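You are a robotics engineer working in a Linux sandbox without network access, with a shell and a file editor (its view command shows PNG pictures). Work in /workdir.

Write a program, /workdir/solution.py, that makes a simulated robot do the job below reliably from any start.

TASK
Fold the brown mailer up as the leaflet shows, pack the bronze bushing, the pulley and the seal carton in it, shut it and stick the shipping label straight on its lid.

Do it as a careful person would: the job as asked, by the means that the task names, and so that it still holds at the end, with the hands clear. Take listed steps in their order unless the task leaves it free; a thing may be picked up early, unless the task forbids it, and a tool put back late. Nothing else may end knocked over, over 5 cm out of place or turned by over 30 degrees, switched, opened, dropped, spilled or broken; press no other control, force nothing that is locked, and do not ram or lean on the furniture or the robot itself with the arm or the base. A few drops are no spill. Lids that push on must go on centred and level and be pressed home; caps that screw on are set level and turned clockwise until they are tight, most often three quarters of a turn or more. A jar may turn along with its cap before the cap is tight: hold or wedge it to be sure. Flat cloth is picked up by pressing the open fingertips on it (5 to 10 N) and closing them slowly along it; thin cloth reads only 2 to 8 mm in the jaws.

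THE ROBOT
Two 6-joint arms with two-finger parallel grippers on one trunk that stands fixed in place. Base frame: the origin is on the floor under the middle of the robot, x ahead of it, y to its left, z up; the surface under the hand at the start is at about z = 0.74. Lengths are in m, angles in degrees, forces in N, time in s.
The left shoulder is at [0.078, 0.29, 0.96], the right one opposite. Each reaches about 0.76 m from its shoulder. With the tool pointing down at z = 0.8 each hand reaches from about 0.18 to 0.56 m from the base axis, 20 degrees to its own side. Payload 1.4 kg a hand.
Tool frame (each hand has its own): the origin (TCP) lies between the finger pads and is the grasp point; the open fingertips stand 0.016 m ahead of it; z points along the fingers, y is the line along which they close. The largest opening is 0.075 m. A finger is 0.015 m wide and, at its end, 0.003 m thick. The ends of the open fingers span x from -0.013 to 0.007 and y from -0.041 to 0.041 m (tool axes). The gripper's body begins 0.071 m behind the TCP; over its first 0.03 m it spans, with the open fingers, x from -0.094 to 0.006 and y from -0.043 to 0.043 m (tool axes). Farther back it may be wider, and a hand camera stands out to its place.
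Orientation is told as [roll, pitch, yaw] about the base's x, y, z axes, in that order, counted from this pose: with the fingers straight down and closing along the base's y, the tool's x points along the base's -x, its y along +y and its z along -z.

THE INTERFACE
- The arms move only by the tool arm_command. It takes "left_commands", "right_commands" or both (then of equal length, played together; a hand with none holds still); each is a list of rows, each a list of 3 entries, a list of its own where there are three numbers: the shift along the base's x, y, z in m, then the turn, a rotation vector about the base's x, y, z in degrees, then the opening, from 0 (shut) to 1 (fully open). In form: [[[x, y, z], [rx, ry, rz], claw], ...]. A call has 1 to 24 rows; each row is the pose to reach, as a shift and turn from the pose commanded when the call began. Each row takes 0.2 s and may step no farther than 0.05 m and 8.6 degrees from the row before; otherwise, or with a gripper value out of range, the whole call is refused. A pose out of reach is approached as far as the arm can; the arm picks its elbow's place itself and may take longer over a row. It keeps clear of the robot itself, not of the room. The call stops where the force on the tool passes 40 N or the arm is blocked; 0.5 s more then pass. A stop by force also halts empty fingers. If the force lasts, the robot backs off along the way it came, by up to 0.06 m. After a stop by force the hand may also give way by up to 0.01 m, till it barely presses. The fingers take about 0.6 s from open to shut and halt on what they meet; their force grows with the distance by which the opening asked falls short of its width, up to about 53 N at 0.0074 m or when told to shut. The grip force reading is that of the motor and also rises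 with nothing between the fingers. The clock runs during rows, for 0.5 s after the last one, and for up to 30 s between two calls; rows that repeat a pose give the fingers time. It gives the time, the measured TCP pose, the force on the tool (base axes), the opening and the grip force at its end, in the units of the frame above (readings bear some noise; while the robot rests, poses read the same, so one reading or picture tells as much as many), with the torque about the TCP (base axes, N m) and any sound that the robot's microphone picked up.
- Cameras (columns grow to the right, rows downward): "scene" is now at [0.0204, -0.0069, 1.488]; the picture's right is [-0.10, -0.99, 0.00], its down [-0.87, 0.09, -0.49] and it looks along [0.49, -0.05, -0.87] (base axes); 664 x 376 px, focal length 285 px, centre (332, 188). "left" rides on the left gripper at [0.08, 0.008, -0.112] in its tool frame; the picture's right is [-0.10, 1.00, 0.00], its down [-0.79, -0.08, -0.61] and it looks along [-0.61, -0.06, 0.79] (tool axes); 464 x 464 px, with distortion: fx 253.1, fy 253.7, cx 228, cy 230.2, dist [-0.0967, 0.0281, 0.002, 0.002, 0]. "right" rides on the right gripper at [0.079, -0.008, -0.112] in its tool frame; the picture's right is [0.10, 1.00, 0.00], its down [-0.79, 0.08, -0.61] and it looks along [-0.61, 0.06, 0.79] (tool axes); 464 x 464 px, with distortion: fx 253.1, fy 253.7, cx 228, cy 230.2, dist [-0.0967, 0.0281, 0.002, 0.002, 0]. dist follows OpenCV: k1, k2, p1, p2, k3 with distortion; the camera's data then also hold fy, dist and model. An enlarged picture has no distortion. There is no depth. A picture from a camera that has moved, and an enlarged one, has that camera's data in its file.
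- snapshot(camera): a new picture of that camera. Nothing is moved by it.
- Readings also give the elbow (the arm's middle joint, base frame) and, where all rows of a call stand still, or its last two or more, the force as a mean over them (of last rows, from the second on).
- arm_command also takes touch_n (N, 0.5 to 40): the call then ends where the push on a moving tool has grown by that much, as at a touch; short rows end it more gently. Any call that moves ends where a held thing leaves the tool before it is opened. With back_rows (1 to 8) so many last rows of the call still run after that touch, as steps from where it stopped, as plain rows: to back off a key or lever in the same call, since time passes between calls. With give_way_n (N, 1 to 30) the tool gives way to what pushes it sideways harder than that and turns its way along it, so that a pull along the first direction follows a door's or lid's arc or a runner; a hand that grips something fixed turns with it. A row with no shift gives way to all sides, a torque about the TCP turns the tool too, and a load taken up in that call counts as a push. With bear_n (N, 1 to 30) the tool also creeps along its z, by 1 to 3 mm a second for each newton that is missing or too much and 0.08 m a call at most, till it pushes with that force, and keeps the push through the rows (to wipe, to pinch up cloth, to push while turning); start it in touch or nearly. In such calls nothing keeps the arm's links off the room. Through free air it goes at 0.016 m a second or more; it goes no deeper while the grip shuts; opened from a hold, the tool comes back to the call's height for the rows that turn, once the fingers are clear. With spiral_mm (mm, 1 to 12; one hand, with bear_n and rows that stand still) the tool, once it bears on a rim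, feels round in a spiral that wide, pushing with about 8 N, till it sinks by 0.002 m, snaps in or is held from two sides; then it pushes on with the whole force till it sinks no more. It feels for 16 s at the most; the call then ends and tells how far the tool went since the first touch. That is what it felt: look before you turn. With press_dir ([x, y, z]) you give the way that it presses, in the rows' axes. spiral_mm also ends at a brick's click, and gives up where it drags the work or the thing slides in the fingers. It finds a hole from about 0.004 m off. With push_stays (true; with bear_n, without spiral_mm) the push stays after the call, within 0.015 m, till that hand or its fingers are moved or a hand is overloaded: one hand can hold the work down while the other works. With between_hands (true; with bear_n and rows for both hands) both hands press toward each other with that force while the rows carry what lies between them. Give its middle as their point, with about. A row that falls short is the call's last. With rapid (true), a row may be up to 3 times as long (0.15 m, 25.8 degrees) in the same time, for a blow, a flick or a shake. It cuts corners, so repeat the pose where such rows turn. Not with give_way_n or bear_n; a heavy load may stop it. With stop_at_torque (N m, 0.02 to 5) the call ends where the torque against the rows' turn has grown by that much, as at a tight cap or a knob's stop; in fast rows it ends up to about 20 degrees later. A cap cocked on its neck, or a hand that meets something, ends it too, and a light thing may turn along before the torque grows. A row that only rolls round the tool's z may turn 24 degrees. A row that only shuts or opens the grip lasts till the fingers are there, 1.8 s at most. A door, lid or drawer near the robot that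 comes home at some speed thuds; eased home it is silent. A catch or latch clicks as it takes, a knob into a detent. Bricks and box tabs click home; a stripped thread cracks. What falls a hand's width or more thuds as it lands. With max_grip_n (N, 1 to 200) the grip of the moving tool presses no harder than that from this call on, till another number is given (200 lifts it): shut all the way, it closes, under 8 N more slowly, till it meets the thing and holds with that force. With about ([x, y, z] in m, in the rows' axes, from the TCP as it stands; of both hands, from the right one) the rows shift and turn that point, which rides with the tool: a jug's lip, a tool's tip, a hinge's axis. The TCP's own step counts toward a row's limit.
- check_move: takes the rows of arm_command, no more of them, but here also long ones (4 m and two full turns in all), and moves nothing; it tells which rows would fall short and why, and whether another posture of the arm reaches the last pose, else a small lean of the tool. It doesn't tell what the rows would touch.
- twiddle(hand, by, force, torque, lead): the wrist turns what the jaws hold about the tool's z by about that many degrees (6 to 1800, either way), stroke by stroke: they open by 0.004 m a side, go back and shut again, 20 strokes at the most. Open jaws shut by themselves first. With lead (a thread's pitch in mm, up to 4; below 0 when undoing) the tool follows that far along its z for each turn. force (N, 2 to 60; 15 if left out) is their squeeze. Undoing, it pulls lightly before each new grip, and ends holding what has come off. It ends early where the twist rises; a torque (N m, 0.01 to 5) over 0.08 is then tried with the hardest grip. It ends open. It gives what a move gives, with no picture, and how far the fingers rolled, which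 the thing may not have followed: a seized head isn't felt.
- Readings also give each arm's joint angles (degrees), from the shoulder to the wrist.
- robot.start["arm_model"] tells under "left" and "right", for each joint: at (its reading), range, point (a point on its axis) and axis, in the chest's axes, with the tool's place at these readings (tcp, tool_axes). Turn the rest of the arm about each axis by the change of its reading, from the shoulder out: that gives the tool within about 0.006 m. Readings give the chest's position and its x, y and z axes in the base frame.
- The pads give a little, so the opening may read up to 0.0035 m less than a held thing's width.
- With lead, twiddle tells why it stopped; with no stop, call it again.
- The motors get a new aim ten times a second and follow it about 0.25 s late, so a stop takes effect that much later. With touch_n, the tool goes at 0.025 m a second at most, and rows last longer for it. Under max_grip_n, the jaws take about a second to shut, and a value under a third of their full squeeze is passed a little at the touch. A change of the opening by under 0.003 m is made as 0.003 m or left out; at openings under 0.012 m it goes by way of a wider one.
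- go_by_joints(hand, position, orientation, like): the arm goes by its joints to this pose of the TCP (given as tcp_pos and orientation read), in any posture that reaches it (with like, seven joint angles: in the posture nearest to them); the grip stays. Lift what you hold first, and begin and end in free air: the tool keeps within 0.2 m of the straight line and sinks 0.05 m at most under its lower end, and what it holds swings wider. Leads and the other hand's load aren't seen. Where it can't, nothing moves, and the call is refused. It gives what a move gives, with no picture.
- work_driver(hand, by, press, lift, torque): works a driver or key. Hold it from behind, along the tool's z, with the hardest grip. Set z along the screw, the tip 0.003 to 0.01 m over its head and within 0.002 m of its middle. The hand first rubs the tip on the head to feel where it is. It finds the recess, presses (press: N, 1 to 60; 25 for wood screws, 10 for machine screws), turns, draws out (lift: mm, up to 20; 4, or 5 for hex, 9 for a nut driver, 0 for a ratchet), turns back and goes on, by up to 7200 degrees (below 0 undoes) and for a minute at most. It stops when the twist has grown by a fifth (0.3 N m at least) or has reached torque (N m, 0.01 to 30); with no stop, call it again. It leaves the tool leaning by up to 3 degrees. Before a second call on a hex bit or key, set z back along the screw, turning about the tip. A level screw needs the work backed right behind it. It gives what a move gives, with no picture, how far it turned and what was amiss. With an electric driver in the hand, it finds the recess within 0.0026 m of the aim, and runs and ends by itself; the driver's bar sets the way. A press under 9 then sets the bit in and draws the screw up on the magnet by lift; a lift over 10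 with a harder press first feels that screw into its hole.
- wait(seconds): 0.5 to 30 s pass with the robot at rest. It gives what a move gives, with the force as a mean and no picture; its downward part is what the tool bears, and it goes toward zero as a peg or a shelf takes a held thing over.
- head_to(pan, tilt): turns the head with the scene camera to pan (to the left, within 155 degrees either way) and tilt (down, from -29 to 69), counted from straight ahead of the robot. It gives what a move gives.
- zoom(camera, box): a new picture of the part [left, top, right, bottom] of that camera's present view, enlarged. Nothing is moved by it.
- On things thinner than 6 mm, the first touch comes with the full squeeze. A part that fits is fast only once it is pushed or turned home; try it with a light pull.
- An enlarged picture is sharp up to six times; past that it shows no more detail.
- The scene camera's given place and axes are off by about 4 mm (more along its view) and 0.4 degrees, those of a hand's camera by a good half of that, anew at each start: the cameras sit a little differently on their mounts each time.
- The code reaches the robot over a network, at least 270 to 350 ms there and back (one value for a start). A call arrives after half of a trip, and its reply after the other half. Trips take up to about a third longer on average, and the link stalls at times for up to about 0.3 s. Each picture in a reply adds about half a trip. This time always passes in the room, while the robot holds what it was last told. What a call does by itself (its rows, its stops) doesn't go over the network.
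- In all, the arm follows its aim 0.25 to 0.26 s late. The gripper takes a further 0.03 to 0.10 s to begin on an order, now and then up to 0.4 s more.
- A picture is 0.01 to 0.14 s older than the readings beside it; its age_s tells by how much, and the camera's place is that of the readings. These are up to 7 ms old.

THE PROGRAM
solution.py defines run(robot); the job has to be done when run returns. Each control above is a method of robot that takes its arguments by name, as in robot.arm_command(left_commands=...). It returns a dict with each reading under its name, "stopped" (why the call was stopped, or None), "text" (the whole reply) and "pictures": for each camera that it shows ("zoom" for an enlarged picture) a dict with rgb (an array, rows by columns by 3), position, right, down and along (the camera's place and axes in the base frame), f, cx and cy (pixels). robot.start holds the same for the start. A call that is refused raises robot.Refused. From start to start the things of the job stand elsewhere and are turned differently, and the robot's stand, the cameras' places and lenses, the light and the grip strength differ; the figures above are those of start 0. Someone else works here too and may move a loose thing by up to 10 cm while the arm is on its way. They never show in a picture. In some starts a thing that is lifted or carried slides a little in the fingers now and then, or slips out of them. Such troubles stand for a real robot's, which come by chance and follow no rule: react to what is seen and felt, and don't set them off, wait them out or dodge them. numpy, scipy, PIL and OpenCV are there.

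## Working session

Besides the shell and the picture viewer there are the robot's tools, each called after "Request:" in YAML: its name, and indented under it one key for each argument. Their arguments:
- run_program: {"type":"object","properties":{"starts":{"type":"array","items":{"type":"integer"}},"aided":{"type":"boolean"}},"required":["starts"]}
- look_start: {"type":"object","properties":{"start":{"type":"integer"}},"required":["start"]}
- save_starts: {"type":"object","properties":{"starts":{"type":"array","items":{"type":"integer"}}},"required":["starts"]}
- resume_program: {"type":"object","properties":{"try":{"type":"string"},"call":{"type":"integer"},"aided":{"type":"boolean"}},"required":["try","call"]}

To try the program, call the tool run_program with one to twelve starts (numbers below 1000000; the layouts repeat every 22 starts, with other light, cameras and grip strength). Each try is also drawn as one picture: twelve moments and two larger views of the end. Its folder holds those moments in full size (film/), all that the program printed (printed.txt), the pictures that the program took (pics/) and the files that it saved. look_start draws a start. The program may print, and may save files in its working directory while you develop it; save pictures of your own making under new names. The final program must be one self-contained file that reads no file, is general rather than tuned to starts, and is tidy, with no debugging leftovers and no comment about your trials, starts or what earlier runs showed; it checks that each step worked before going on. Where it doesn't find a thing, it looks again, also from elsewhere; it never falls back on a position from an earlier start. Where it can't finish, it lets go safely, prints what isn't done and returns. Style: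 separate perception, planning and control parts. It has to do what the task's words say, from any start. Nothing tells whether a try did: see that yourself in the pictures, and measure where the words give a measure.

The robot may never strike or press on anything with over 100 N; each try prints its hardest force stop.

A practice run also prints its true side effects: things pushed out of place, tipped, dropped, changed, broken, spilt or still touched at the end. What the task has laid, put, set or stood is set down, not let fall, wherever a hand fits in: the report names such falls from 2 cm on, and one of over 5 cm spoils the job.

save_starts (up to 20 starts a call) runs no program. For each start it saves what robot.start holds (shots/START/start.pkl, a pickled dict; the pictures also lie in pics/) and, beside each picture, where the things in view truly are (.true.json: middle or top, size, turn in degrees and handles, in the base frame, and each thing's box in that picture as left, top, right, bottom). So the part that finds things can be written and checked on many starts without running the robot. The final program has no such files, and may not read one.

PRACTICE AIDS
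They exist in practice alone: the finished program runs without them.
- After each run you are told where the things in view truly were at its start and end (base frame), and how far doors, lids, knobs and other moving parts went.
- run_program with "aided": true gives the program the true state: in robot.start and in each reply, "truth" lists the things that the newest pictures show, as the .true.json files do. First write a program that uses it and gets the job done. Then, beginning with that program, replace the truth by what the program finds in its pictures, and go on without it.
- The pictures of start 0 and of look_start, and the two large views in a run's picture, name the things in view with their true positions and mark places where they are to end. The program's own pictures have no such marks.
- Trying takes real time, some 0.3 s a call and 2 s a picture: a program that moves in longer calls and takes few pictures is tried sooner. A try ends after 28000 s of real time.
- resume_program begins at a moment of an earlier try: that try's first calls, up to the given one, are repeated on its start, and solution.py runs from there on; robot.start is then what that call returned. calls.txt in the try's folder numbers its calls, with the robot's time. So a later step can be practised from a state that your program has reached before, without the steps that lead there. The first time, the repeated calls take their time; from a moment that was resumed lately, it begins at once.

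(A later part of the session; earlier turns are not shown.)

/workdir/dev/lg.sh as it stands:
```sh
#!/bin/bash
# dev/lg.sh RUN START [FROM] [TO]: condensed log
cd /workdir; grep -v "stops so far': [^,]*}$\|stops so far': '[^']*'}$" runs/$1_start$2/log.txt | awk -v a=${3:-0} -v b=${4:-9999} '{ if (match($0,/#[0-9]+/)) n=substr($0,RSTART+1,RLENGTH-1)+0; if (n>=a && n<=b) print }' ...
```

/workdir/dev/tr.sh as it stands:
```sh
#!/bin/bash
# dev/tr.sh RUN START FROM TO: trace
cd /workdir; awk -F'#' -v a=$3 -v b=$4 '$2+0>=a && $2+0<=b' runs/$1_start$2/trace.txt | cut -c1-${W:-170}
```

```bash
cd /workdir && for s in 10 6; do echo "=== $s"; dev/lg.sh 090 $s 100 | sed 's/ERR [lr][IT][-+][678].*//; s/; the commanded pose.*//' | cut -c1-170; done; dev/tr.sh 090 5 209 231
```

```text
=== 10
#110 look p34 1s (395,49,-58) d(-7,2,0)  
#110 == folding the front and back walls (162 s)
#110 > the tuck flap
  pinch left [ -0. 214.] z [0.34, 0.0, -0.94] tilt 52 cost 3.2
#122 look p36 1s (383,48,-59) d(-6,2,1) tf=23 
#122 > the front wall
  pinch left [ 40. -52.] z [0.17, -0.0, -0.98] tilt 52 cost 2.3
#133 look p38 1s (391,53,-57) d(-6,1,-0) fw=26 
#133 > the back wall
#165 look p41 3s (390,52,-57) d(-5,2,-0) bw=97 lbe=-40 rbe=-40 ERR tf-15
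#165 > the front wall
  cost left 75 hold<held_stroke
#198 look p44 4s (365,72,-60) d(-6,2,-0) bw=92 fw=96 lfe=-45 rfe=-45 
#198 == folding the ears (389 s)
#198 > the left back ear
  #198 > shifting the mailer
  #212 look p46 3s (405,131,-90) d(-6,2,-0) fw=90 
  #212 > easing the back wall
  #231 look p49 3s (406,131,-90) d(-7,2,-0) bw=80 
#254 look p52 3s (406,131,-91) d(-6,2,1) lbe=96 l=-5 
#254 > the left front ear
  #254 > easing the front wall
  #272 look p55 3s (406,134,-90) d(-7,2,-0) fw=81 l=-11 rbe=-38 
#294 look p58 3s (400,143,-88) d(-6,2,0) bw=76 lfe=96 rbe=-28 tf=47 
#294 > the right back ear
#314 look p61 3s (400,143,-88) d(-6,2,0) bw=72 rbe=96 
#314 > the right front ear
#334 look p64 3s (400,143,-88) d(-6,2,0) fw=78 rfe=97 
#334 == rolling the side walls (733 s)
#334 > the right side wall
  #334 > righting the back wall
  #352 look p67 3s (400,143,-88) d(-6,2,0) bw=78 tf=43 
  #352 > righting the back wall
  #373 look p70 3s (399,143,-88) d(-6,2,-0)  
  #373 > righting the back wall
  #393 look p73 3s (399,143,-88) d(-6,2,-0)  
!! Trouble with the right side wall: righting the back wall did not come right
#400 look p74 3s (399,143,-88) d(-6,2,-0)  
#400 > the right side wall
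  #400 > righting the back wall
  #420 look p77 3s (399,143,-88) d(-6,2,-0) bw=81 
  #420 > righting the back wall
  #441 look p80 3s (398,143,-89) d(-6,1,0)  
  #441 > righting the front wall
  #457 look p83 3s (397,140,-89) d(-6,2,0) fw=90 tf=46 
  #457 > the right inner wall
    pinch right [163. -28.] z [0.0, 0.34, -0.94] tilt 36 cost 6.2
  #470 look p85 4s (398,135,-89) d(-6,2,-0) rI=16 
  #496 EXTRA {'heard': 'click'}
#503 look p88 3s (398,134,-89) d(-6,2,0) bw=88 rbe=90 rfe=90 rI=100 rO=90 rT=80 tf=42 ERR rI-9 rT+10
#503 > the left side wall
  #503 > the left inner wall
    pinch left [-163.  -28.] z [-0.0, 0.34, -0.94] tilt 36 cost 6.5
    #510 EXTRA {'stopped': 'stopped in row 2 (left hand): the held thing left the tool
  !! Trouble with the left inner wall: stopped in row 2 (left hand): the held thing left the tool
  #519 look p90 3s (400,134,-88) d(-7,2,-0) lI=14 ERR rI-9 rT+10
  cost right 20 hold<held_stroke
  #547 EXTRA {'heard': 'click'}
#554 look p93 2s (400,134,-88) d(-6,1,-0) lbe=90 lfe=90 lI=97 lO=90 lT=83 tf=48 
#554 == folding the tuck flap and the wings (1244 s)
#554 > the tuck flap
  #554 > shifting the mailer
  #566 look p95 2s (400,30,-90) d(-5,1,-0)  
  cost right 383 plan_wall_hold<hold_front_wall
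#593 look p98 2s (402,30,-90) d(-4,1,0) l=-24 tf=73 
#593 > the left lid wing
#624 look p101 2s (405,29,-90) d(-5,1,-0) lW=93 l=-33 ERR lI-5 lT+6 rI-9 rT+10
#624 > the right lid wing
  cost left 15 plan_wall_hold<hold_front_wall
#651 look p104 2s (405,28,-91) d(-4,1,0) l=-7 rW=20 ERR lI-5 lT+6 rI-9 rT+10
#651 > the right lid wing
#679 look p107 2s (406,30,-91) d(-4,1,-0) l=-4 ERR lI-5 lT+6 rI-9 rT+10
#679 > the right lid wing
#707 look p110 3s (407,31,-92) d(-5,2,0)  ERR lI-5 lT+6 rI-9 rT+10
FAILED the right lid wing did not come right
calls 707 real 1758 s
=== 6
#111 look p34 1s (545,21,80) d(2,2,0)  
#111 > dragging the blank
#147 look p47 1s (430,20,-28) d(1,1,0)  
#147 > dragging the blank
  #158 EXTRA {'right hand out of reach, approached as far as the arm can': "row 3 (row 3: the arm would meet the robot's body; short by 0.006 m and 2.0 degrees)"}
!! Trouble with dragging the blank: right hand out of reach, approached as far as the arm can: row 3 (row 3: the arm would meet the robot's body; short by 0.006 m and 2.0
#167 look p52 1s (393,32,-54) d(2,2,-0)  
#167 > dragging the blank
#178 look p55 1s (392,44,-58) d(1,2,-0)  
#178 == folding the front and back walls (276 s)
#178 > the tuck flap
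  pinch left [-30. 214.] z [0.34, 0.0, -0.94] tilt 52 cost 3.1
  #185 EXTRA {'stopped': 'stopped in row 2 (left hand): the held thing left the tool
!! Trouble with the tuck flap: stopped in row 2 (left hand): the held thing left the tool
#194 look p57 1s (392,45,-58) d(2,2,0) tf=25 
#194 > the front wall
  pinch left [-40. -52.] z [0.17, 0.0, -0.98] tilt 52 cost 2.5
#207 look p59 1s (401,49,-57) d(2,2,0) fw=24 
#207 > the back wall
  #207 > dragging the blank
  #220 look p63 1s (390,48,-59) d(2,2,-0)  
#251 look p66 3s (391,48,-59) d(2,2,-0) bw=93 lbe=-35 l=-15 rbe=-37 
#251 > the front wall
  cost left 41 hold<held_stroke
#281 look p69 5s (375,122,-60) d(2,2,0) bw=87 fw=96 lfe=-45 rfe=-45 
#281 == folding the ears (528 s)
#281 > the left back ear
  #281 > shifting the mailer
  #293 look p71 3s (396,128,-90) d(2,3,0) fw=90 rfe=-42 
#313 look p74 3s (397,129,-90) d(2,2,-0) bw=79 lbe=97 
#313 > the left front ear
  #313 > easing the front wall
  #329 look p77 3s (397,129,-90) d(2,2,-0) fw=81 l=-18 
#348 look p80 3s (397,129,-90) d(2,3,0) lfe=97 
#348 > the right back ear
#367 look p83 3s (397,129,-90) d(2,3,0) bw=70 rbe=97 
#367 > the right front ear
#386 look p86 3s (397,129,-90) d(2,3,0) fw=78 rfe=97 
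#386 == rolling the side walls (808 s)
#386 > the right side wall
  #386 > righting the back wall
  #402 look p89 3s (397,129,-90) d(2,3,0) bw=86 
  #402 > righting the front wall
  #422 look p92 3s (397,129,-90) d(2,3,0) fw=92 
  #422 > the right inner wall
    pinch right [163. -28.] z [-0.0, 0.34, -0.94] tilt 36 cost 6.0
  #434 look p94 3s (397,130,-90) d(2,2,-0) rI=15 
  #456 EXTRA {'stopped': 'stopped in row 4 (left hand): the force on the tool passed its limit at 40 N (the readings are from after the stop)
!! Trouble with the right side wall: stopped in row 4 (left hand): the force on the tool passed its limit at 40 N (the readings are from after the stop)
#465 look p97 5s (399,134,-91) d(1,2,-1) lfe=94 rbe=89 rfe=90 rI=47 rO=60 rT=57 ERR rbe-85 rI+55 rO-10 rT+18
#465 > the right side wall
  #494 EXTRA {'stopped': 'stopped in row 3 (right hand): the force on the tool passed its limit at 40 N (the readings are from after the stop)
!! Trouble with the right side wall: stopped in row 3 (right hand): the force on the tool passed its limit at 40 N (the readings are from after the stop)
#504 look p100 5s (399,134,-91) d(2,2,-0) rbe=117 rfe=97 rT=54 ERR rbe-122 rfe-7 rI+57 rO-10 rT+21
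#504 > the right side wall
  #537 EXTRA {'stopped': 'stopped in row 2 (right hand): the force on the tool passed its limit at 43 N (the readings are from after the stop)
!! Trouble with the right side wall: stopped in row 2 (right hand): the force on the tool passed its limit at 43 N (the readings are from after the stop)
#547 look p103 6s (399,133,-91) d(2,3,0) bw=92 lfe=89 rbe=96 rfe=93 rO=14 rT=57 ERR rI+56 rT+17
FAILED the right side wall did not come right
calls 547 real 1174 s
#211 r [73 8 69] lag[-0 7 3] F[3 -4 -1] w0  
#213 r [56 16 12] lag[-2 -2 0] F[3 -2 1] w0  
#214 r [57 15 4] lag[-3 -1 1] F[-1 1 21] w0  
#216 l [-108 -111 88] lag[1 4 1] F[-0 2 0] w0  
#217 l [-104 -104 30] lag[2 2 -0] F[-0 -0 1] w0  
#218 l [-103 -103 19] lag[2 1 0] F[-1 0 2] w0  
#219 l [-102 -102 19] lag[1 1 1] F[0 -0 2] w0  
#220 l [-101 -102 18] lag[-0 1 1] F[-1 -0 2] w0  
#221 l [-128 -48 20] lag[-2 6 1] F[0 -3 1] w0  fw=99 lfe=7
#222 l [-96 -46 19] lag[10 31 7] F[-6 -4 3] w0 (393,134,-91) fw=104 lfe=15 lO=-2
#223 l [-66 -67 24] lag[7 28 -7] F[-4 -5 4] w0  fw=133 lfe=2
#225 l [-98 -30 26] lag[-6 13 1] F[0 1 -1] w0 (399,136,-95) fw=107 lO=0
#226 l [-119 -20 86] lag[-1 -1 -0] F[0 1 -2] w0 (400,137,-95) fw=93
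#227 r [75 15 71] lag[-2 -0 0] F[-3 4 -1] w0 (400,136,-95) 
#228 l [-361 -141 218] lag[-2 1 2] F[-0 -0 -2] w0  
#230 r [638 -142 219] lag[-1 2 2] F[3 3 0] w0  
```

```bash
cd /workdir; dev/tr.sh 090 8 519 583
```

```text
#521 r [81 -56 92] lag[-7 4 8] F[-0 -1 1] w40  
#523 r [60 -57 43] lag[-9 6 10] F[0 -0 2] w40  
#524 r [52 -56 31] lag[-7 4 9] F[1 -0 1] w40  
#525 r [47 -51 32] lag[-2 -0 8] F[1 -2 2] w40  
#526 r [41 -50 35] lag[3 -2 5] F[0 -2 0] w40  
#527 r [38 -48 37] lag[7 -4 3] F[1 0 2] w40  
#528 r [52 -63 29] lag[-7 11 11] F[1 -1 3] w2 (386,31,-91) 
#529 r [51 -61 30] lag[-7 10 10] F[1 -2 14] w2  
#531 l [-138 100 144] lag[2 2 4] F[0 -6 -1] w0  
#532 l [-121 100 86] lag[2 4 4] F[0 -6 -1] w0  
#533 l [-118 102 79] lag[4 1 2] F[-0 -7 0] w0  
#534 l [-115 104 80] lag[0 -1 1] F[-1 -6 -0] w0  
#535 l [-115 101 81] lag[-0 2 0] F[-1 -3 0] w0  
#536 l [-114 103 81] lag[-1 0 0] F[0 2 0] w0  
#537 l [-118 67 82] lag[4 -3 2] F[-0 7 -0] w0  lW=10
#538 l [-115 44 94] lag[5 3 5] F[-2 4 -1] w0  lW=39
#539 l [-104 40 112] lag[5 -1 7] F[-1 5 -1] w0  lW=62
#540 l [-81 37 123] lag[3 -3 4] F[-2 -2 -1] w0  lW=102 l=-30
#541 l [-54 46 119] lag[-2 -1 1] F[-1 1 0] w0  lW=136 l=-38
#542 l [-45 68 107] lag[2 0 2] F[-2 -5 1] w0  lW=156 l=-46
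#543 l [-40 79 99] lag[2 2 2] F[-2 -6 2] w0  lW=172 l=-51
#544 l [-103 36 114] lag[-0 2 1] F[-0 -4 -1] w0  lW=93
#545 l [-124 46 168] lag[-0 -2 3] F[1 0 -2] w0  
#546 r [51 -54 30] lag[-7 10 10] F[2 -0 2] w2  
#547 r [51 -54 30] lag[-7 9 10] F[-0 1 -0] w40  
#548 r [83 -46 83] lag[-3 2 5] F[-2 1 -0] w40  
#549 l [-468 -138 219] lag[-2 1 1] F[-2 2 1] w0  l=-36
#551 r [536 -126 210] lag[-6 5 10] F[1 -1 -2] w0  
#553 l [-77 -53 101] lag[2 2 -1] F[1 1 2] w40  
#555 l [-54 -55 52] lag[3 3 1] F[-0 2 1] w40  
#556 l [-47 -50 40] lag[2 -2 0] F[-0 0 1] w40  
#557 l [-46 -53 39] lag[1 1 1] F[-1 -0 1] w40  
#558 l [-44 -50 40] lag[-1 -1 -0] F[-1 1 0] w40  
#559 l [-45 -52 39] lag[-0 0 1] F[-0 -1 1] w40  
#560 l [-47 -56 39] lag[2 4 1] F[-1 0 3] w2 (385,31,-90) 
#561 l [-47 -54 39] lag[2 3 1] F[-1 -0 12] w2  
#563 r [138 105 139] lag[-4 6 10] F[1 -6 -0] w0  
#564 r [123 104 82] lag[-5 7 9] F[1 -6 -1] w0  
#565 r [121 107 72] lag[-6 4 9] F[-0 0 2] w0  
#566 r [115 107 71] lag[0 4 10] F[-0 -2 0] w0  
#567 r [111 112 71] lag[4 -0 10] F[-1 1 1] w0  
#568 r [112 107 72] lag[3 4 9] F[-0 -1 1] w0  
#569 r [122 64 75] lag[-8 0 9] F[0 7 -1] w0  rW=8
#570 r [118 42 92] lag[-10 8 12] F[1 5 -1] w0 (385,31,-90 tilt 1) fw=91 rW=36
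#571 r [107 40 108] lag[-8 1 12] F[0 5 -1] w0  rW=51
#572 r [89 47 118] lag[-11 -10 8] F[2 -1 1] w0  l=1 rW=28
#573 r [57 57 122] lag[-6 -12 -1] F[2 5 2] w0 (385,31,-90) l=7 rW=24
#574 r [47 70 98] lag[-9 -8 9] F[3 -2 1] w0  l=4
#575 r [45 76 91] lag[-11 -0 10] F[3 -4 2] w0  bw=91 l=1
#576 r [107 39 108] lag[-4 -1 7] F[-1 2 0] w0 (381,28,-92) 
#577 r [133 32 161] lag[-5 2 8] F[0 -1 -1] w0  
#578 l [-46 -55 38] lag[0 5 2] F[-1 -1 -0] w2 (382,29,-92) 
#579 l [-46 -55 38] lag[0 5 2] F[-0 -2 0] w40  
#580 l [-79 -49 90] lag[-1 -1 -1] F[0 -1 -1] w40  l=-5
#581 r [537 -125 215] lag[-7 1 5] F[1 2 -0] w0  
#582 l [-472 -131 217] lag[1 -1 3] F[-0 0 -1] w0  
```

```bash
cd /workdir && cat src/55_eyes.py | sed -n 1,130p; sed -n 1,180p src/30_belief.py | grep -n "def \|class " 
```

```text
# ======================================================================================
# Perception in action: taking the pictures that the estimate needs
# ======================================================================================

HEAD_TILT = 56.0


class Eyes:
    def __init__(self, rig, belief):
        self.rig, self.belief = rig, belief
        self.overview = None

    def survey(self, pan=0.0, tilt=HEAD_TILT):
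        self.rig.turn_head(pan, tilt)
        self.overview = self.rig.view("scene")
        return self.overview

    def view_of(self, points, margin):
        """An enlarged picture of the scene that holds some points and a margin round them."""
        camera = self.belief.camera(self.overview)[0]
        pixels, border = camera.project(points), margin * camera.scale_at(points.mean(0))
        size = np.array([camera.width, camera.height])
        return self.rig.view("scene", np.r_[np.clip(pixels.min(0) - border, 0, size - 20), np.clip(pixels.max(0) + border, 20, size)])

    def fit_flat(self, view, start=None, reaches=(8, 5, 3, 2)):
        """Take a view of the flat blank into the estimate if its edges fit."""
        mean, cov, matches = fit_edges(self.belief, [view], start, reaches)
        if match_share(matches) < 0.6:
            return False
        self.belief.mean, self.belief.cov, self.belief.seen = mean, cov, mean[:ANGLES.stop].copy()
        return True

    def find_flat_blank(self):
        for pan, tilt in ((0, HEAD_TILT), (0, HEAD_TILT + 6), (12, HEAD_TILT), (-12, HEAD_TILT)):
            centre = search_flat_blank(self.belief, self.survey(pan, tilt))[1]
            view = self.view_of(np.array([[*centre, TABLE_Z]]), 0.27)
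            self.belief.expect_place(0.02, 5, *search_flat_blank(self.belief, view)[1:])
            if self.fit_flat(view):
                self.belief.colours["scene"] = colours_round_blank(self.belief, view)
                self.belief.table = Table(self.belief, self.overview)
                return
        raise Failure("the flat mailer was not found")

    def calibrate_with(self, hand):
        """Learn an arm's errors from its camera's view of the flat blank. Returns the colours seen, or None."""
        view = self.rig.view(hand)
        if self.fit_flat(view, align_hand_view(self.belief, view), (5, 3, 2)):
            return colours_round_blank(self.belief, view)
        return None

    def look(self, polish=True):
        """Bring the estimate of the mailer up to date."""
        belief = self.belief
        for crease, spread in zip(CREASES, belief.spread()[ANGLES] / DEG):
            if crease in belief.springy:
                belief.expect_fold(crease, max(spread, 5))
        for margin in (0.03, 0.13, 0.05):
            belief.expect_place(0.01, 3)
            view = self.view_of(np.vstack([corners_of(belief.mailer(state)) for state in (belief.mean, belief.seen)]), margin)
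            search = ShapeSearch(belief, view)
            best = search.best(belief.seen)
            fits = [self.fitted(view, best, 4), self.fitted(view, np.r_[best[PLACEMENT], belief.mean[ANGLES]], 6, (10, 7, 5, 3, 2))]
            fits += [self.fitted(view, search.polished(state), 1.5) for state, _ in fits if polish]
            state = max(fits, key=lambda fit: search.fine_score(fit[0]) + 10 * fit[1])[0]
            misfit = search.misfit(state)
            if misfit < 400 and search.camera.shows(search.camera.project(corners_of(belief.mailer(state))), 0).all():
                break
            belief.mean[:ANGLES.stop] = state
            belief.expect({crease: None for crease in belief.springy})
        belief.trust(state, 0.01, 3, 2)
        belief.seen = state
        if misfit > 4000:
            raise Failure("the mailer does not look as it should")

    def glance(self):
        """Bring the mailer's place up to date; hands may hide or bend parts of it."""
        belief = self.belief
        for margin in (0.03, 0.13):
            near = copy.deepcopy(belief)
            near.trust(belief.mean[:ANGLES.stop], 0.01, 3, 2)
            view = self.view_of(corners_of(belief.mailer()), margin)
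            state = self.fitted(view, ShapeSearch(near, view).best(belief.seen), 2)[0]
            moved = np.linalg.norm(state[:2] - belief.mean[:2])
            belief.mean[PLACEMENT] = belief.seen[PLACEMENT] = state[PLACEMENT]
            if moved < margin:
                return

    def fitted(self, view, state, folds, reaches=(5, 3, 2)):
        """A state of the mailer, refined by its edges, and how many more samples of them fit than do not."""
        near = copy.deepcopy(self.belief)
        near.trust(state, 0.003, 1, folds)
        mean, _, matches = fit_edges(near, [view], None, reaches)
        return mean[:ANGLES.stop], sum(2 * matched - seen for matched, seen in matches.values())

    def spot(self, name, near, reach=0.05):
        """A close look at a thing that should be near a place."""
        view = self.view_of(near[None], reach + 0.06)
        sighting = find_thing(name, self.belief, view, near, reach)
        return facing_feeder(sighting, self.belief, view) if name == LABEL and near[2] > FEEDER_TOP - MM else sighting

    def find(self, name):
        """Seek a thing where it was, then all over the table, then also with the head turned."""
        belief = self.belief
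        height, side = (FEEDER_TOP, -1) if name == LABEL else (TABLE_Z, 1)

        def guesses():
            if name in belief.things:
                yield belief.things[name].place
            for pan in (0, 25 * side):
                if pan:
                    self.survey(pan)
                for y in (0.35 * side, 0.0, -0.35 * side):
                    zone = np.array([(belief.table.front + belief.table.back) / 2, y, height])
                    yield find_thing(name, belief, self.view_of(zone[None], 0.26), zone, 0.34).place

        pose = self.overview
        sighting = next((found for found in (self.spot(name, near) for near in guesses()) if found.quality > 0.6), None)
        if self.overview is not pose:
            self.survey()
        if sighting is None:
            raise Failure(f"the {name} was not found")
        belief.things[name] = sighting
        return sighting

    def sight_from(self, hand, name, near, reach):
        """A thing as a hand's camera sees it, or None."""
        sighting = find_thing(name, self.belief, self.rig.view(hand), near, reach)
        return sighting if sighting.quality > 0.5 else None
7:class Camera:
8:    def __init__(self, picture, position, axes):
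12:    def project(self, points):
25:    def back_project(self, pixel, height):
33:    def scale_at(self, place):
37:    def shows(self, pixels, border=3):
40:    def moved(self, twist, centre):
45:class View:
48:    def __init__(self, name, picture, joints, widths):
59:class Colours(NamedTuple):
67:def read(image, pixels):
79:class Belief:
82:    def __init__(self):
101:    def mailer(self, state=None):
105:    def loosen(self, index, spread, value=None):
112:    def expect_place(self, shift, degrees, centre=None, yaw=None):
117:    def expect_fold(self, crease, spread, angle=None):
120:    def expect(self, folds):
126:    def hold_fast(self, folds):
133:    def trust(self, state, shift, degrees, folds):
139:    def spread(self):
142:    def fix_calibration(self):
147:    def joint_errors(self, hand, joints, state=None):
152:    def camera(self, view, state=None, play=np.zeros(6)):
173:    def robot_balls(self, view, state=None):
```

```bash
cd /workdir && dev/tr.sh 090 8 394 452; grep " r \[" runs/090_start10/trace.txt | grep "r \[[56][0-9][0-9] " | tail -12
```

```text
#395 l [-51 -9 65] lag[2 2 3] F[0 2 -0] w0  
#397 l [-41 17 13] lag[2 2 0] F[-1 -2 1] w0  
#398 l [-42 17 6] lag[4 3 0] F[-1 -1 24] w0  
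#400 r [262 -20 47] lag[1 5 1] F[-0 -1 2] w0  
#401 r [247 -23 21] lag[-0 4 -0] F[-0 -1 1] w0  
#402 r [238 -20 7] lag[-0 -1 -1] F[-0 -0 2] w0  
#403 r [224 -22 5] lag[-1 1 1] F[3 -3 2] w0  
#404 r [186 -22 65] lag[-5 1 1] F[2 1 -2] w0  rI=43 rO=10 rT=14
#405 r [119 -19 94] lag[1 -0 -1] F[3 -3 0] w0  rI=34 rO=63 rT=9
#406 r [87 -17 84] lag[-5 -1 -0] F[7 -2 2] w0  rI=30 rO=91
#407 r [99 -17 84] lag[1 -5 -1] F[-2 4 3] w36  rfe=103 rI=37 rT=21
#408 r [94 -18 76] lag[1 -4 -0] F[6 -3 5] w36  rI=42 rT=40
#409 r [92 -18 69] lag[4 -7 0] F[0 2 8] w36  rfe=100 rT=64
#410 r [87 -19 62] lag[10 -9 -0] F[-1 2 5] w36  rfe=96 rI=51 rT=69
#411 r [83 -17 47] lag[5 -5 -3] F[2 -3 2] w39  rbe=89 rO=88 rT=84
#412 r [80 -18 17] lag[4 -4 1] F[-1 -1 2] w33  rfe=90 rI=64 rT=93
#413 r [80 -17 7] lag[6 -5 1] F[-3 1 1] w28  rI=70 rO=89
#414 r [88 -19 7] lag[-2 -3 1] F[-0 1 0] w9  rI=110 rT=70
#415 r [92 -18 24] lag[-4 -1 2] F[-0 -0 -2] w20  
#416 r [91 -18 24] lag[-2 -0 2] F[-2 3 0] w9  
#417 r [90 -18 24] lag[-1 -0 -17] F[-0 -1 18] w9  
#418 r [89 -19 22] lag[-1 -0 -15] F[-0 -1 24] w9  rI=99 rT=81
#419 r [96 -23 6] lag[0 0 0] F[0 0 3] w22  bw=89 rI=97
#420 r [96 -22 6] lag[0 -1 -0] F[0 -0 1] w37  
#421 r [95 -37 75] lag[-1 1 5] F[1 1 -1] w37  
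#422 l [-56 -23 64] lag[2 10 7] F[2 2 -1] w0 (397,137,-90) fw=91
#423 r [636 -140 215] lag[0 3 5] F[2 2 0] w0  
#426 l [-367 -150 214] lag[3 9 6] F[2 -2 -1] w0 (397,138,-90) lfe=94
#430 l [-194 -49 43] lag[1 5 2] F[-1 0 1] w75  
#432 l [-193 -31 5] lag[-1 3 2] F[2 -4 4] w75  
#433 l [-194 -31 5] lag[-0 3 2] F[1 -4 4] w74  
#434 l [-194 -31 5] lag[-1 3 2] F[1 -3 4] w74  
#435 l [-194 -30 5] lag[0 2 1] F[2 -4 4] w74  
#436 l [-194 -34 3] lag[-0 6 -2] F[5 -2 32] w74  
#437 l [-197 -34 2] lag[2 6 -1] F[2 -3 32] w67 (397,143,-90) 
#438 l [-188 -32 24] lag[0 4 -2] F[-1 -3 30] w62 (397,142,-90) lfe=98 lI=38
#439 l [-188 -30 24] lag[0 0 0] F[1 -1 5] w56 (398,138,-90) lfe=96 lI=7 lT=-4
#440 l [-193 -31 28] lag[5 1 -5] F[-0 -1 4] w71  
#441 l [-158 -53 86] lag[-2 2 3] F[-1 -0 -1] w71 (397,138,-89) lI=11 lT=-2
#442 r [638 -137 220] lag[-0 0 0] F[1 0 -1] w0  
#445 l [-362 -142 217] lag[-1 2 3] F[0 0 -3] w0  
#449 r [50 -31 68] lag[-1 3 2] F[4 -2 -1] w0  
#451 r [40 -13 10] lag[-1 3 2] F[3 -3 2] w0  
#452 r [36 -13 8] lag[3 3 -3] F[1 -1 25] w0  
#417 r [638 -152 219] lag[3 1 1] F[2 1 1] w0  
#438 r [638 -151 220] lag[2 -1 -0] F[2 2 1] w0  
#455 r [640 -144 219] lag[-0 2 1] F[2 2 1] w0  
#469 r [638 -143 219] lag[2 1 1] F[3 1 1] w0  
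#501 r [635 -142 219] lag[-1 1 1] F[2 3 2] w0  
#516 r [634 -144 219] lag[-0 0 1] F[-1 1 -1] w0  
#553 r [632 -152 218] lag[-1 -2 2] F[0 -0 -2] w0  
#592 r [534 -133 220] lag[1 0 0] F[0 1 -1] w0  
#623 r [530 -144 220] lag[1 2 0] F[1 -0 -1] w0  
#649 r [534 -133 218] lag[-0 0 2] F[1 2 0] w0  l=-7
#677 r [531 -136 220] lag[1 -1 0] F[1 2 -0] w0  l=-4
#705 r [532 -135 218] lag[2 -1 2] F[0 -0 -2] w0  l=-4
```

```bash
cd /workdir && dev/tr.sh 090 10 603 679 | grep -v "w40\|w2 "; dev/tr.sh 090 10 334 352
```

```text
#604 l [-132 93 146] lag[0 2 4] F[-0 -6 -0] w0  
#605 l [-119 94 87] lag[-1 2 3] F[-1 -8 -1] w0  
#606 l [-117 92 76] lag[-0 3 4] F[-0 -0 1] w0  
#607 l [-117 92 76] lag[-0 3 4] F[-1 -3 1] w0  
#608 l [-115 94 76] lag[-2 1 4] F[-0 -2 0] w0  
#609 l [-125 67 80] lag[9 -4 5] F[-0 6 -0] w0  lW=10
#610 l [-116 43 92] lag[8 3 8] F[-1 5 -1] w0 (404,29,-90 tilt 1) lW=35
#611 l [-102 40 116] lag[5 -1 5] F[-2 5 -2] w0 (404,29,-90 tilt 2) lW=58
#612 l [-85 38 119] lag[7 -4 7] F[-3 -2 -1] w0 (404,29,-90 tilt 1) lW=98 l=-21
#613 l [-57 51 118] lag[2 -4 3] F[-1 3 -1] w0 (405,29,-90) lW=135 l=-36
#614 l [-46 69 107] lag[5 -2 3] F[-2 -4 1] w0  lW=158 l=-43
#615 l [-43 83 96] lag[7 -4 4] F[-2 -6 1] w0  bw=88 lW=172 l=-56
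#616 l [-103 35 114] lag[-1 3 1] F[0 -2 -0] w0  lW=93
#617 l [-120 35 171] lag[0 -1 2] F[1 -1 -2] w0  
#618 r [44 -54 39] lag[0 0 1] F[2 -1 1] w3  
#621 l [-467 -139 217] lag[-2 0 3] F[-2 3 -0] w0  l=-33
#623 r [530 -144 220] lag[1 2 0] F[1 -0 -1] w0  
#630 l [-44 -53 38] lag[-0 1 2] F[-2 1 2] w3 (407,29,-91) 
#631 l [-45 -52 38] lag[-0 0 2] F[-1 0 13] w3  
#633 r [130 105 148] lag[3 5 1] F[-0 -5 -1] w0  
#634 r [119 108 88] lag[-1 2 3] F[1 -1 -0] w0  
#635 r [117 109 78] lag[-2 1 3] F[-0 0 1] w0  
#636 r [115 109 78] lag[0 0 3] F[-0 1 1] w0  
#637 r [119 69 81] lag[-5 -5 3] F[1 6 -1] w0  rW=8
#638 r [113 42 95] lag[-3 4 5] F[0 5 -1] w0 (407,29,-91 tilt 2) rW=34
#639 r [105 43 110] lag[-5 -4 9] F[1 5 -2] w0  rW=43
#640 r [85 49 122] lag[-7 -15 4] F[4 -2 -1] w0 (407,30,-90 tilt 2) l=1 rW=23
#641 r [61 59 120] lag[-9 -16 -0] F[3 -2 1] w0 (407,30,-90 tilt 1) l=7 rW=28
#642 r [43 75 103] lag[-5 -13 4] F[2 -2 2] w0  l=4 rW=21
#643 r [43 79 94] lag[-7 -5 5] F[1 -5 2] w0 (407,30,-90) bw=91 l=3
#644 r [101 44 119] lag[2 -6 -4] F[-0 -0 1] w0 (403,28,-92 tilt 1) 
#645 r [128 33 168] lag[1 2 1] F[-1 -1 -2] w0 (403,28,-92) 
#646 l [-43 -57 38] lag[-1 3 2] F[-2 -1 0] w3 (404,28,-91) 
#649 r [534 -133 218] lag[-0 0 2] F[1 2 0] w0  l=-7
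#650 l [-467 -150 219] lag[1 -1 1] F[1 -1 -2] w0  
#656 l [-46 -51 40] lag[1 -1 -0] F[-1 0 5] w3 (408,29,-91) 
#657 l [-46 -50 40] lag[1 -1 0] F[-0 0 14] w3  
#659 r [136 80 147] lag[-0 0 2] F[1 -3 -1] w0  
#660 r [122 77 88] lag[-2 3 3] F[1 -1 0] w0  
#661 r [118 80 80] lag[-1 -0 1] F[0 -0 1] w0  
#662 r [117 80 79] lag[-1 0 2] F[1 -1 1] w0  
#663 r [117 80 79] lag[-1 0 2] F[1 -0 1] w0  
#664 r [116 79 79] lag[0 1 2] F[0 -0 0] w0  
#665 r [119 52 88] lag[-2 -1 3] F[-0 4 -1] w0  rW=23
#666 r [110 38 107] lag[-0 2 1] F[0 4 -0] w0 (408,29,-91 tilt 1) rW=34
#667 r [102 35 115] lag[-5 -1 3] F[2 4 -1] w0 (408,29,-91 tilt 2) rW=38
#668 r [87 42 122] lag[-12 -10 0] F[6 -2 1] w0 (409,29,-91 tilt 2) l=6 rW=36
#669 r [73 64 124] lag[-19 -23 -7] F[5 5 3] w0 (410,30,-90) l=9 rW=20
#670 r [52 87 110] lag[-15 -22 -6] F[5 -2 2] w0 (413,33,-88) 
#671 r [47 93 100] lag[-11 -17 -5] F[6 -4 5] w0 (412,33,-88) rW=19
#672 r [95 39 119] lag[3 -7 -2] F[-1 3 -1] w0 (404,29,-93 tilt 1) lW=91 l=7
#673 r [113 26 175] lag[1 -1 -1] F[-1 -0 -0] w0 (404,28,-93 tilt 1) rW=20 tf=71
#674 l [-47 -56 40] lag[2 1 0] F[-1 -1 2] w3 (406,30,-91) 
#677 r [531 -136 220] lag[1 -1 0] F[1 2 -0] w0  l=-4
#678 l [-468 -149 217] lag[-1 -1 3] F[0 0 -2] w0  
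#335 l [-43 -18 73] lag[2 1 -0] F[-1 -3 0] w0  
#337 l [-38 -13 10] lag[1 0 0] F[-1 -0 2] w0  
#338 l [-37 -12 4] lag[-0 -1 -1] F[-0 2 17] w0  
#340 r [128 76 43] lag[1 2 6] F[1 -2 -0] w0  
#341 r [91 76 29] lag[-1 2 2] F[2 -4 2] w0  
#342 r [85 79 27] lag[-2 -1 1] F[2 -4 2] w0  
#343 r [85 80 28] lag[-1 -2 -0] F[1 -3 2] w0  
#344 r [85 76 29] lag[-2 2 -1] F[1 -4 2] w0  
#345 r [84 77 28] lag[-1 0 -0] F[1 -3 3] w0  
#346 r [85 65 31] lag[-4 -7 6] F[-1 7 -3] w0  bw=80
#347 r [84 75 26] lag[-1 3 3] F[2 -4 2] w0  
#348 r [138 78 53] lag[-0 -0 1] F[-0 3 -3] w0  
#349 l [-40 -15 72] lag[-1 -2 1] F[0 0 -2] w0  
#350 r [639 -158 220] lag[0 -2 0] F[2 2 1] w0  
#351 l [-360 -119 218] lag[0 0 2] F[0 0 -2] w0  tf=43
```

```bash
cd /workdir && sed -n 75,251p src/10_base.py
```

```text
# ======================================================================================

CARD = 2.8 * MM
BOTTOM_X, BOTTOM_Y = 93.2, 51.7  # half sizes of the bottom, crease to crease, in mm


class Panel:
    def __init__(self, parent, pivot, axis, outline, mirror=(1, 1), slots=()):
        scale = np.array(mirror) * MM
        self.parent = parent
        self.pivot = np.r_[pivot * scale, CARD / 2]
        self.axis = np.array([axis[0] * mirror[1], axis[1] * mirror[0], 0.0])
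        self.outline = np.array(outline) * scale
        self.slots = [np.array(slot) * scale for slot in slots]
        hull = cv2.convexHull((self.outline / MM).astype(np.float32))[:, 0] * MM
        self.hull_normals = outward_normals(hull)
        self.hull_offsets = (self.hull_normals * hull).sum(1)

    def depth_inside(self, points):
        """How far points of the flat blank lie inside this panel (negative outside)."""
        return (self.hull_offsets - points @ self.hull_normals.T).min(-1)


def outward_normals(polygon):
    sides = np.roll(polygon, -1, 0) - polygon
    normals = sides[:, ::-1] * [1, -1] / np.linalg.norm(sides, axis=1)[:, None]
    return normals * np.sign((normals * (polygon - polygon.mean(0))).sum())


def symmetric(half, mirror=(-1, 1)):
    return list(half) + [(x * mirror[0], y * mirror[1]) for x, y in half[::-1]]


def make_panels():
    slots = [[(s * x, y) for x, y in symmetric([(85, 10.8), (89.7, 10.8)], (1, -1))] for s in (1, -1)]
    wall = [(91.2, 51.7), (91.2, 114.6)]
    notch = [(11, 114.6), (9.5, 109.1), (5.5, 105.1)]
    tuck = [(78, 214.2), (78, 249), (75, 260), (67, 268.5), (56, 271.8)]
    ear = [(90, 55), (134.5, 55), (138.3, 59), (138.3, 97), (114, 111.3), (90, 113.3)]
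    wing = [(82, 117.7), (94, 119.5), (107, 127), (120.5, 138.7), (136.7, 159.5), (136.7, 189.5), (82, 208.6)]
    outer = symmetric([(93.2, 51.7), (99, 53.3), (157.7, 53.3)], (1, -1))
    top = symmetric([(156.3, 49.2), (163, 49.2)], (1, -1))
    inner = symmetric([(163, 49.2), (225.6, 46.2)], (1, -1))
    along_x, along_y = (1, 0), (0, -1)
    panels = {
        "bottom": Panel(None, (0, 0), along_x, symmetric([(93.2, -51.7), (93.2, 51.7)]), slots=slots),
        "front wall": Panel("bottom", (0, 51.7), along_x, symmetric(wall + notch), (1, -1)),
        "back wall": Panel("bottom", (0, 51.7), along_x, symmetric(wall)),
        "lid": Panel("back wall", (0, 114.6), along_x, symmetric([(83.3, 114.6), (83.3, 215.3)])),
        "tuck flap": Panel("lid", (0, 214.2), along_x, symmetric(tuck)),
    }
    for side, s in (("left", -1), ("right", 1)):
        panels[side + " front ear"] = Panel("front wall", (90, 0), along_y, ear, (s, -1))
        panels[side + " back ear"] = Panel("back wall", (90, 0), along_y, ear, (s, 1))
        panels[side + " outer wall"] = Panel("bottom", (93.2, 0), along_y, outer, (s, 1))
        panels[side + " wall top"] = Panel(side + " outer wall", (156.3, 0), along_y, top, (s, 1))
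        panels[side + " inner wall"] = Panel(side + " wall top", (163, 0), along_y, inner, (s, 1))
        panels[side + " lid wing"] = Panel("lid", (82, 0), along_y, wing, (s, 1))
    return panels


PANELS = make_panels()
NAMES = list(PANELS)
CREASES = NAMES[1:]


def lineage(name):
    """The creases that move a panel."""
    return [] if name == "bottom" else lineage(PANELS[name].parent) + [name]


MOVED_BY = np.array([[crease in lineage(name) for crease in CREASES] for name in NAMES], float)


def sample_cut_edges(step=4 * MM):
    """Points on the cut edges of the flat blank: panel numbers, places, outward normals."""
    samples = []
    for number, (name, panel) in enumerate(PANELS.items()):
        joined = [p for n, p in PANELS.items() if p.parent == name or n == panel.parent]
        for polygon, sign in [(panel.outline, 1)] + [(slot, -1) for slot in panel.slots]:
            normals = sign * outward_normals(polygon)
            for a, b, normal in zip(polygon, np.roll(polygon, -1, 0), normals):
                count = int(np.linalg.norm(b - a) / step)
                for point in a + np.outer((np.arange(count) + 0.5) / max(count, 1), b - a):
                    if sign < 0 or all(p.depth_inside(point + normal * MM) < -0.3 * MM for p in joined):
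                        samples.append((number, np.r_[point, CARD / 2], np.r_[normal, 0]))
    return [np.array(column) for column in zip(*samples)]


EDGE_PANEL, EDGE_POINT, EDGE_NORMAL = sample_cut_edges()


class Mailer:
    """The mailer at one place with given fold angles."""

    def __init__(self, placement, angles):
        self.placement, self.origin = np.array(placement), np.array(placement[:3], float)
        self.yaw = wrap(placement[5] / DEG)
        self.axes = turn(UP, self.yaw)
        self.angles = dict(zip(CREASES, np.array(angles) / DEG))
        frames = {"bottom": (self.axes @ exp_rot([*placement[3:5], 0]), self.origin)}
        for name, angle in zip(CREASES, angles):
            panel = PANELS[name]
            rotation, shift = frames[panel.parent]
            fold = exp_rot(panel.axis * angle)
            frames[name] = (rotation @ fold, rotation @ (panel.pivot - fold @ panel.pivot) + shift)
        self.frames = frames
        self.rotations = np.array([frames[name][0] for name in NAMES])
        self.shifts = np.array([frames[name][1] for name in NAMES])

    def folded(self, angles):
        """The same mailer with some creases at other angles."""
        return Mailer(self.placement, [angles.get(name, self.angles[name]) * DEG for name in CREASES])

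    def moved(self, place, yaw):
        """The same mailer elsewhere."""
        return Mailer([*place, *self.placement[2:5], yaw * DEG], [self.angles[name] * DEG for name in CREASES])

    def at(self, x, y, z):
        """A place given in mm in the mailer's frame."""
        return self.origin + self.axes @ [x * MM, y * MM, z * MM]

    def way(self, x, y, z):
        """A direction given in the mailer's frame."""
        return self.axes @ np.array([x, y, z], float)

    def tool(self, wrist_side, camera_side):
        """Axes of a tool whose wrist and camera lie in these directions from its fingertips."""
        return tool_axes(-self.way(*wrist_side), self.way(*camera_side))

    def on_panel(self, name, x, y, z=0.0):
        """Where a place of the flat blank (in mm, z from the card's middle) is now."""
        rotation, shift = self.frames[name]
        return rotation @ [x * MM, y * MM, z * MM + CARD / 2] + shift

    def face(self, name):
        """The normal of a panel's inner face, which is the way it goes when folded."""
        return self.frames[name][0][:, 2]

    def distance(self, points, names=NAMES):
        """How far points are from the card."""
        nearest = np.full(points.shape[:-1], np.inf)
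        for name in names:
            rotation, shift = self.frames[name]
            local = (points - shift) @ rotation
            height = np.abs(local[..., 2] - CARD / 2) - CARD / 2
            near = height < np.minimum(nearest, 0.06)
            beside = np.maximum(-PANELS[name].depth_inside(local[near][:, :2]), 0)
            nearest[near] = np.minimum(nearest[near], np.hypot(beside, np.maximum(height[near], 0)))
        return nearest

    def pierced(self, starts, ends, names=NAMES):
        """How deep straight rods go through the card."""
        deepest = np.zeros(starts.shape[:-1])
        for name in names:
            rotation, shift = self.frames[name]
            a, b = (starts - shift) @ rotation, (ends - shift) @ rotation
            through = (a[..., 2] - CARD / 2) * (b[..., 2] - CARD / 2) < 0
            a, b = a[through] - [0, 0, CARD / 2], b[through] - [0, 0, CARD / 2]
            crossing = a + (b - a) * (a[:, 2:] / (a[:, 2:] - b[:, 2:]))
            depth = np.minimum(PANELS[name].depth_inside(crossing[:, :2]), np.minimum(np.abs(a[:, 2]), np.abs(b[:, 2])))
            deepest[through] = np.maximum(deepest[through], depth)
        return deepest

    def first_hit(self, eye, targets, skip=None):
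        """For rays from the eye through the targets: the nearest panel and its distance (1 = target)."""
        nearest, hit = np.full(len(targets), np.inf), np.full(len(targets), -1)
        for number, name in enumerate(NAMES):
            rotation, shift = self.frames[name]
            start, rays = (eye - shift) @ rotation, (targets - eye) @ rotation
            face = CARD if start[2] > CARD / 2 else 0.0
            reach = (face - start[2]) / np.where(np.abs(rays[:, 2]) < 1e-9, 1e-9, rays[:, 2])
            inside = PANELS[name].depth_inside(start[:2] + reach[:, None] * rays[:, :2]) > 0
            closer = inside & (reach > 0) & (reach < nearest) & (number != skip)
            nearest[closer], hit[closer] = reach[closer], number
        return hit, nearest
```

```bash
cd /workdir && cat src/37_shape.py; sed -n 79,146p src/30_belief.py
```

```text
def card_evidence(view, colours):
    """A picture that is 1 on card, lit or shaded, -1 on the table and 0 on all else."""
    gap = max(colours.yellow - colours.table_yellow, 0.06)
    yellow = np.clip((view.yellow - colours.yellow + gap / 2) / (gap / 4), -1, 1)
    bright = np.clip((view.light - colours.light + 0.25) / 0.1, 0, 1)
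    warm = cv2.erode((view.warmth > colours.warmth - 0.24).astype(np.uint8), np.ones((3, 3)))
    return (warm * np.minimum(yellow + bright, 1)).astype(np.float32)


CORNER_PANEL = np.concatenate([[number] * len(panel.outline) for number, panel in enumerate(PANELS.values())])
CORNER_POINT = np.vstack([np.c_[panel.outline, np.full(len(panel.outline), CARD / 2)] for panel in PANELS.values()])
CORNER_SPLITS = np.flatnonzero(np.diff(CORNER_PANEL)) + 1


def corners_of(mailer):
    return np.einsum("nij,nj->ni", mailer.rotations[CORNER_PANEL], CORNER_POINT) + mailer.shifts[CORNER_PANEL]


def silhouette(mailer, camera):
    mask = np.zeros((camera.height, camera.width), np.uint8)
    polygons = np.split(np.round(16 * camera.project(corners_of(mailer))).astype(np.int32), CORNER_SPLITS)
    for polygon in polygons:
        cv2.fillPoly(mask, [polygon], 1, shift=4)
    cv2.polylines(mask, polygons, True, 1, max(1, round(0.7 * CARD * camera.scale_at(mailer.origin))), shift=4)
    return mask


ACROSS_FLUTES = np.abs(EDGE_NORMAL[:, 1]) > 0.7


def flutes_seen(mailer, view, camera):
    """How many samples of the edges that are cut across the flutes show their dashes, less those that do not."""
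    panels = EDGE_PANEL[ACROSS_FLUTES]
    rotations = mailer.rotations[panels]
    points = np.einsum("nij,nj->ni", rotations, EDGE_POINT[ACROSS_FLUTES]) + mailer.shifts[panels]
    outward = np.einsum("nij,nj->ni", rotations, EDGE_NORMAL[ACROSS_FLUTES])
    to_eye = camera.position - points
    seen = (outward * to_eye).sum(1) > 0.4 * np.linalg.norm(to_eye, axis=1)
    seen[seen] = mailer.first_hit(camera.position, points[seen], panels[seen])[1] > 0.997
    along = np.cross(outward, rotations[:, :, 2])[seen, None] * np.linspace(-3.2 * MM, 3.2 * MM, 5)[:, None]
    pixels = camera.project(points[seen, None] + along)
    on_card = (read(view.warmth, pixels).mean(1) > 0.1) & camera.shows(pixels).all(1)
    return np.clip(read(view.light, pixels).std(1) / 0.06 - 0.6, -0.6, 1) @ on_card


def shape_moves():
    """The changes of the state that a search tries: of the place, of one crease, of a crease against the next."""
    basis = np.eye(ANGLES.stop)
    folds = dict(zip(CREASES, basis[ANGLES] * DEG))
    moves = [basis[0] * 0.7 * MM, basis[1] * 0.7 * MM, basis[5] * 0.25 * DEG] + list(folds.values())
    return moves + [folds[panel.parent] - folds[name] for name, panel in PANELS.items()
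                    if panel.parent in folds and panel.axis @ PANELS[panel.parent].axis > 0.5]


SHAPE_MOVES = shape_moves()


class ShapeSearch:
    """Seeks the mailer's place and folds by its silhouette."""

    def __init__(self, belief, view):
        self.belief, self.view, self.camera = belief, view, belief.camera(view)[0]
        self.evidence = card_evidence(view, belief.colours[view.name])
        self.pixel_area = (self.camera.scale_at(belief.mean[:3]) * MM) ** -2
        self.expected, self.spread = belief.mean[:ANGLES.stop], belief.spread()[:ANGLES.stop]
        self.moves = [move for move in SHAPE_MOVES if (self.spread[ANGLES][move[ANGLES] != 0] > 4.5 * DEG).all()]

    def score(self, state):
        """The area of card that a state explains (square mm), less costs for what is unlikely."""
        mailer = self.belief.mailer(state)
        explained = cv2.sumElems(self.evidence * silhouette(mailer, self.camera))[0] * self.pixel_area
        sunk = np.maximum(TABLE_Z - corners_of(mailer)[:, 2], 0).max() / MM
        return explained - 60 * np.log1p(((state - self.expected) / self.spread) ** 2).sum() - 20 * sunk

    def climb(self, state, sizes=(30, 12, 5, 2)):
        best = self.score(state)
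        for size in sizes:
            for _ in range(3):
                before = best
                for move in self.moves:
                    for step in (size * move, -size * move):
                        while (score := self.score(state + step)) > best:
                            state, best = state + step, score
                if best < before + 20:
                    break
        return best, state

    def fine_score(self, state):
        return self.score(state) + 15 * flutes_seen(self.belief.mailer(state), self.view, self.camera)

    def polished(self, state):
        """The state with each doubtful crease where its cut edge shows best."""
        for move in [move for move in self.moves if move[ANGLES].any()] * 2:
            options = [state + size * move for size in np.arange(-27, 28, 1.5)]
            state = max(options, key=self.fine_score)
        return state

    def relocated(self, state, reach=0.14):
        """The same shape at the place and yaw where it fits best."""
        options, pad = [], int(reach * self.camera.scale_at(state[:3]))
        evidence = np.pad(self.evidence, pad)
        for swing in range(-40, 41, 8):
            turned = state.copy()
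            turned[5] += swing * DEG
            scores = cv2.matchTemplate(evidence, silhouette(self.belief.mailer(turned), self.camera).astype(np.float32), cv2.TM_CCORR)
            shift = np.array(cv2.minMaxLoc(scores)[3]) - pad
            turned[:3] = self.camera.back_project(self.camera.project(state[:3]) + shift, TABLE_Z)
            options.append((self.score(turned), turned))
        return max(options, key=lambda option: option[0])[1]

    def misfit(self, state):
        """The area (square mm) of the larger patches in which a state and the picture disagree."""
        mask = silhouette(self.belief.mailer(state), self.camera)
        card = cv2.GaussianBlur(self.evidence, (0, 0), 1.5)
        count, pieces = cv2.connectedComponents((card > 0.4).astype(np.uint8))
        shares = np.bincount(pieces[mask > 0], minlength=count) / np.maximum(np.bincount(pieces.ravel()), 1)
        wrong = np.where(mask > 0, card < -0.4, (pieces > 0) & (shares[pieces] > 0.2))
        side = int(5 / np.sqrt(self.pixel_area)) + 1
        return cv2.morphologyEx(wrong.astype(np.uint8), cv2.MORPH_OPEN, np.ones((side, side))).sum() * self.pixel_area

    def best(self, earlier):
        """The best state near the expected one and near an earlier one, or else wherever the mailer has gone."""
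        options = [self.climb(self.expected), self.climb(earlier)]
        state = max(options, key=lambda option: option[0])[1]
        if self.misfit(state) > 400:
            options += [self.climb(self.relocated(start), (12, 5, 30, 12, 5, 2)) for start in (self.expected, earlier)]
        return max(options, key=lambda option: option[0])[1]
class Belief:
    """Mean and covariance of the mailer's place and folds, the camera mounts and the joints' errors."""

    def __init__(self):
        self.mean, spread = np.zeros(STATE_SIZE), np.zeros(STATE_SIZE)
        self.mean[2] = TABLE_Z
        spread[PLACEMENT] = [0.01, 0.01, 0.1 * MM, 0.03 * DEG, 0.03 * DEG, 3 * DEG]
        spread[ANGLES] = 0.05 * DEG
        spread[SCENE_MOUNT] = [0.4 * DEG] * 3 + [5 * MM] * 3
        for hand in HANDS:
            spread[OFFSETS[hand]] = 2.5 * DEG
            self.mean[FLEX[hand]] = np.array([0.08, 0.08, 0.08, 0.3, 0.3, 0.3]) * DEG
            spread[FLEX[hand]] = np.array([0.01, 0.08, 0.1, 0.25, 0.2, 0.01]) * DEG
            spread[HAND_MOUNT[hand]] = [0.25 * DEG] * 3 + [2.5 * MM] * 3
            spread[BASE_SHIFT[hand]] = 6 * MM
        self.cov = np.diag(spread ** 2)
        self.colours = {}  # by camera
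        self.springy = set()  # creases that have been bent and that nothing holds
        self.seen = self.mean[:ANGLES.stop].copy()  # the mailer at the last look
        self.table = None
        self.things = {}  # sightings of what stands on the table or in the mailer, by name

    def mailer(self, state=None):
        state = self.mean if state is None else state
        return Mailer(state[PLACEMENT], state[ANGLES])

    def loosen(self, index, spread, value=None):
        """Forget what was known of one number."""
        self.cov[index, :] = self.cov[:, index] = 0
        self.cov[index, index] = spread ** 2
        if value is not None:
            self.mean[index] = value

    def expect_place(self, shift, degrees, centre=None, yaw=None):
        for axis in (0, 1):
            self.loosen(axis, shift, None if centre is None else centre[axis])
        self.loosen(5, degrees * DEG, None if yaw is None else yaw * DEG)

    def expect_fold(self, crease, spread, angle=None):
        self.loosen(ANGLES.start + CREASES.index(crease), spread * DEG, None if angle is None else angle * DEG)

    def expect(self, folds):
        """Creases are about to be worked; the next look has to tell whether they rest at these angles."""
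        self.springy |= set(folds)
        for crease, angle in folds.items():
            self.expect_fold(crease, 10, angle)

    def hold_fast(self, folds):
        """Creases are locked at these angles."""
        self.springy -= set(folds)
        for crease, angle in folds.items():
            self.expect_fold(crease, 0.05, angle)
            self.seen[ANGLES.start + CREASES.index(crease)] = angle * DEG

    def trust(self, state, shift, degrees, folds):
        """Take the mailer to be near a state: within a shift, a turn, and at most so many degrees at springy creases."""
        self.expect_place(shift, degrees, state[:2], state[5] / DEG)
        for crease, angle, spread in zip(CREASES, state[ANGLES] / DEG, self.spread()[ANGLES] / DEG):
            self.expect_fold(crease, folds if spread > 4.5 else 2 if crease in self.springy else 0.05, angle)

    def spread(self):
        return np.sqrt(np.diag(self.cov))

    def fix_calibration(self):
        """From now on pictures tell of the mailer alone."""
        for index in range(ANGLES.stop, STATE_SIZE):
            self.loosen(index, 1e-5)
```

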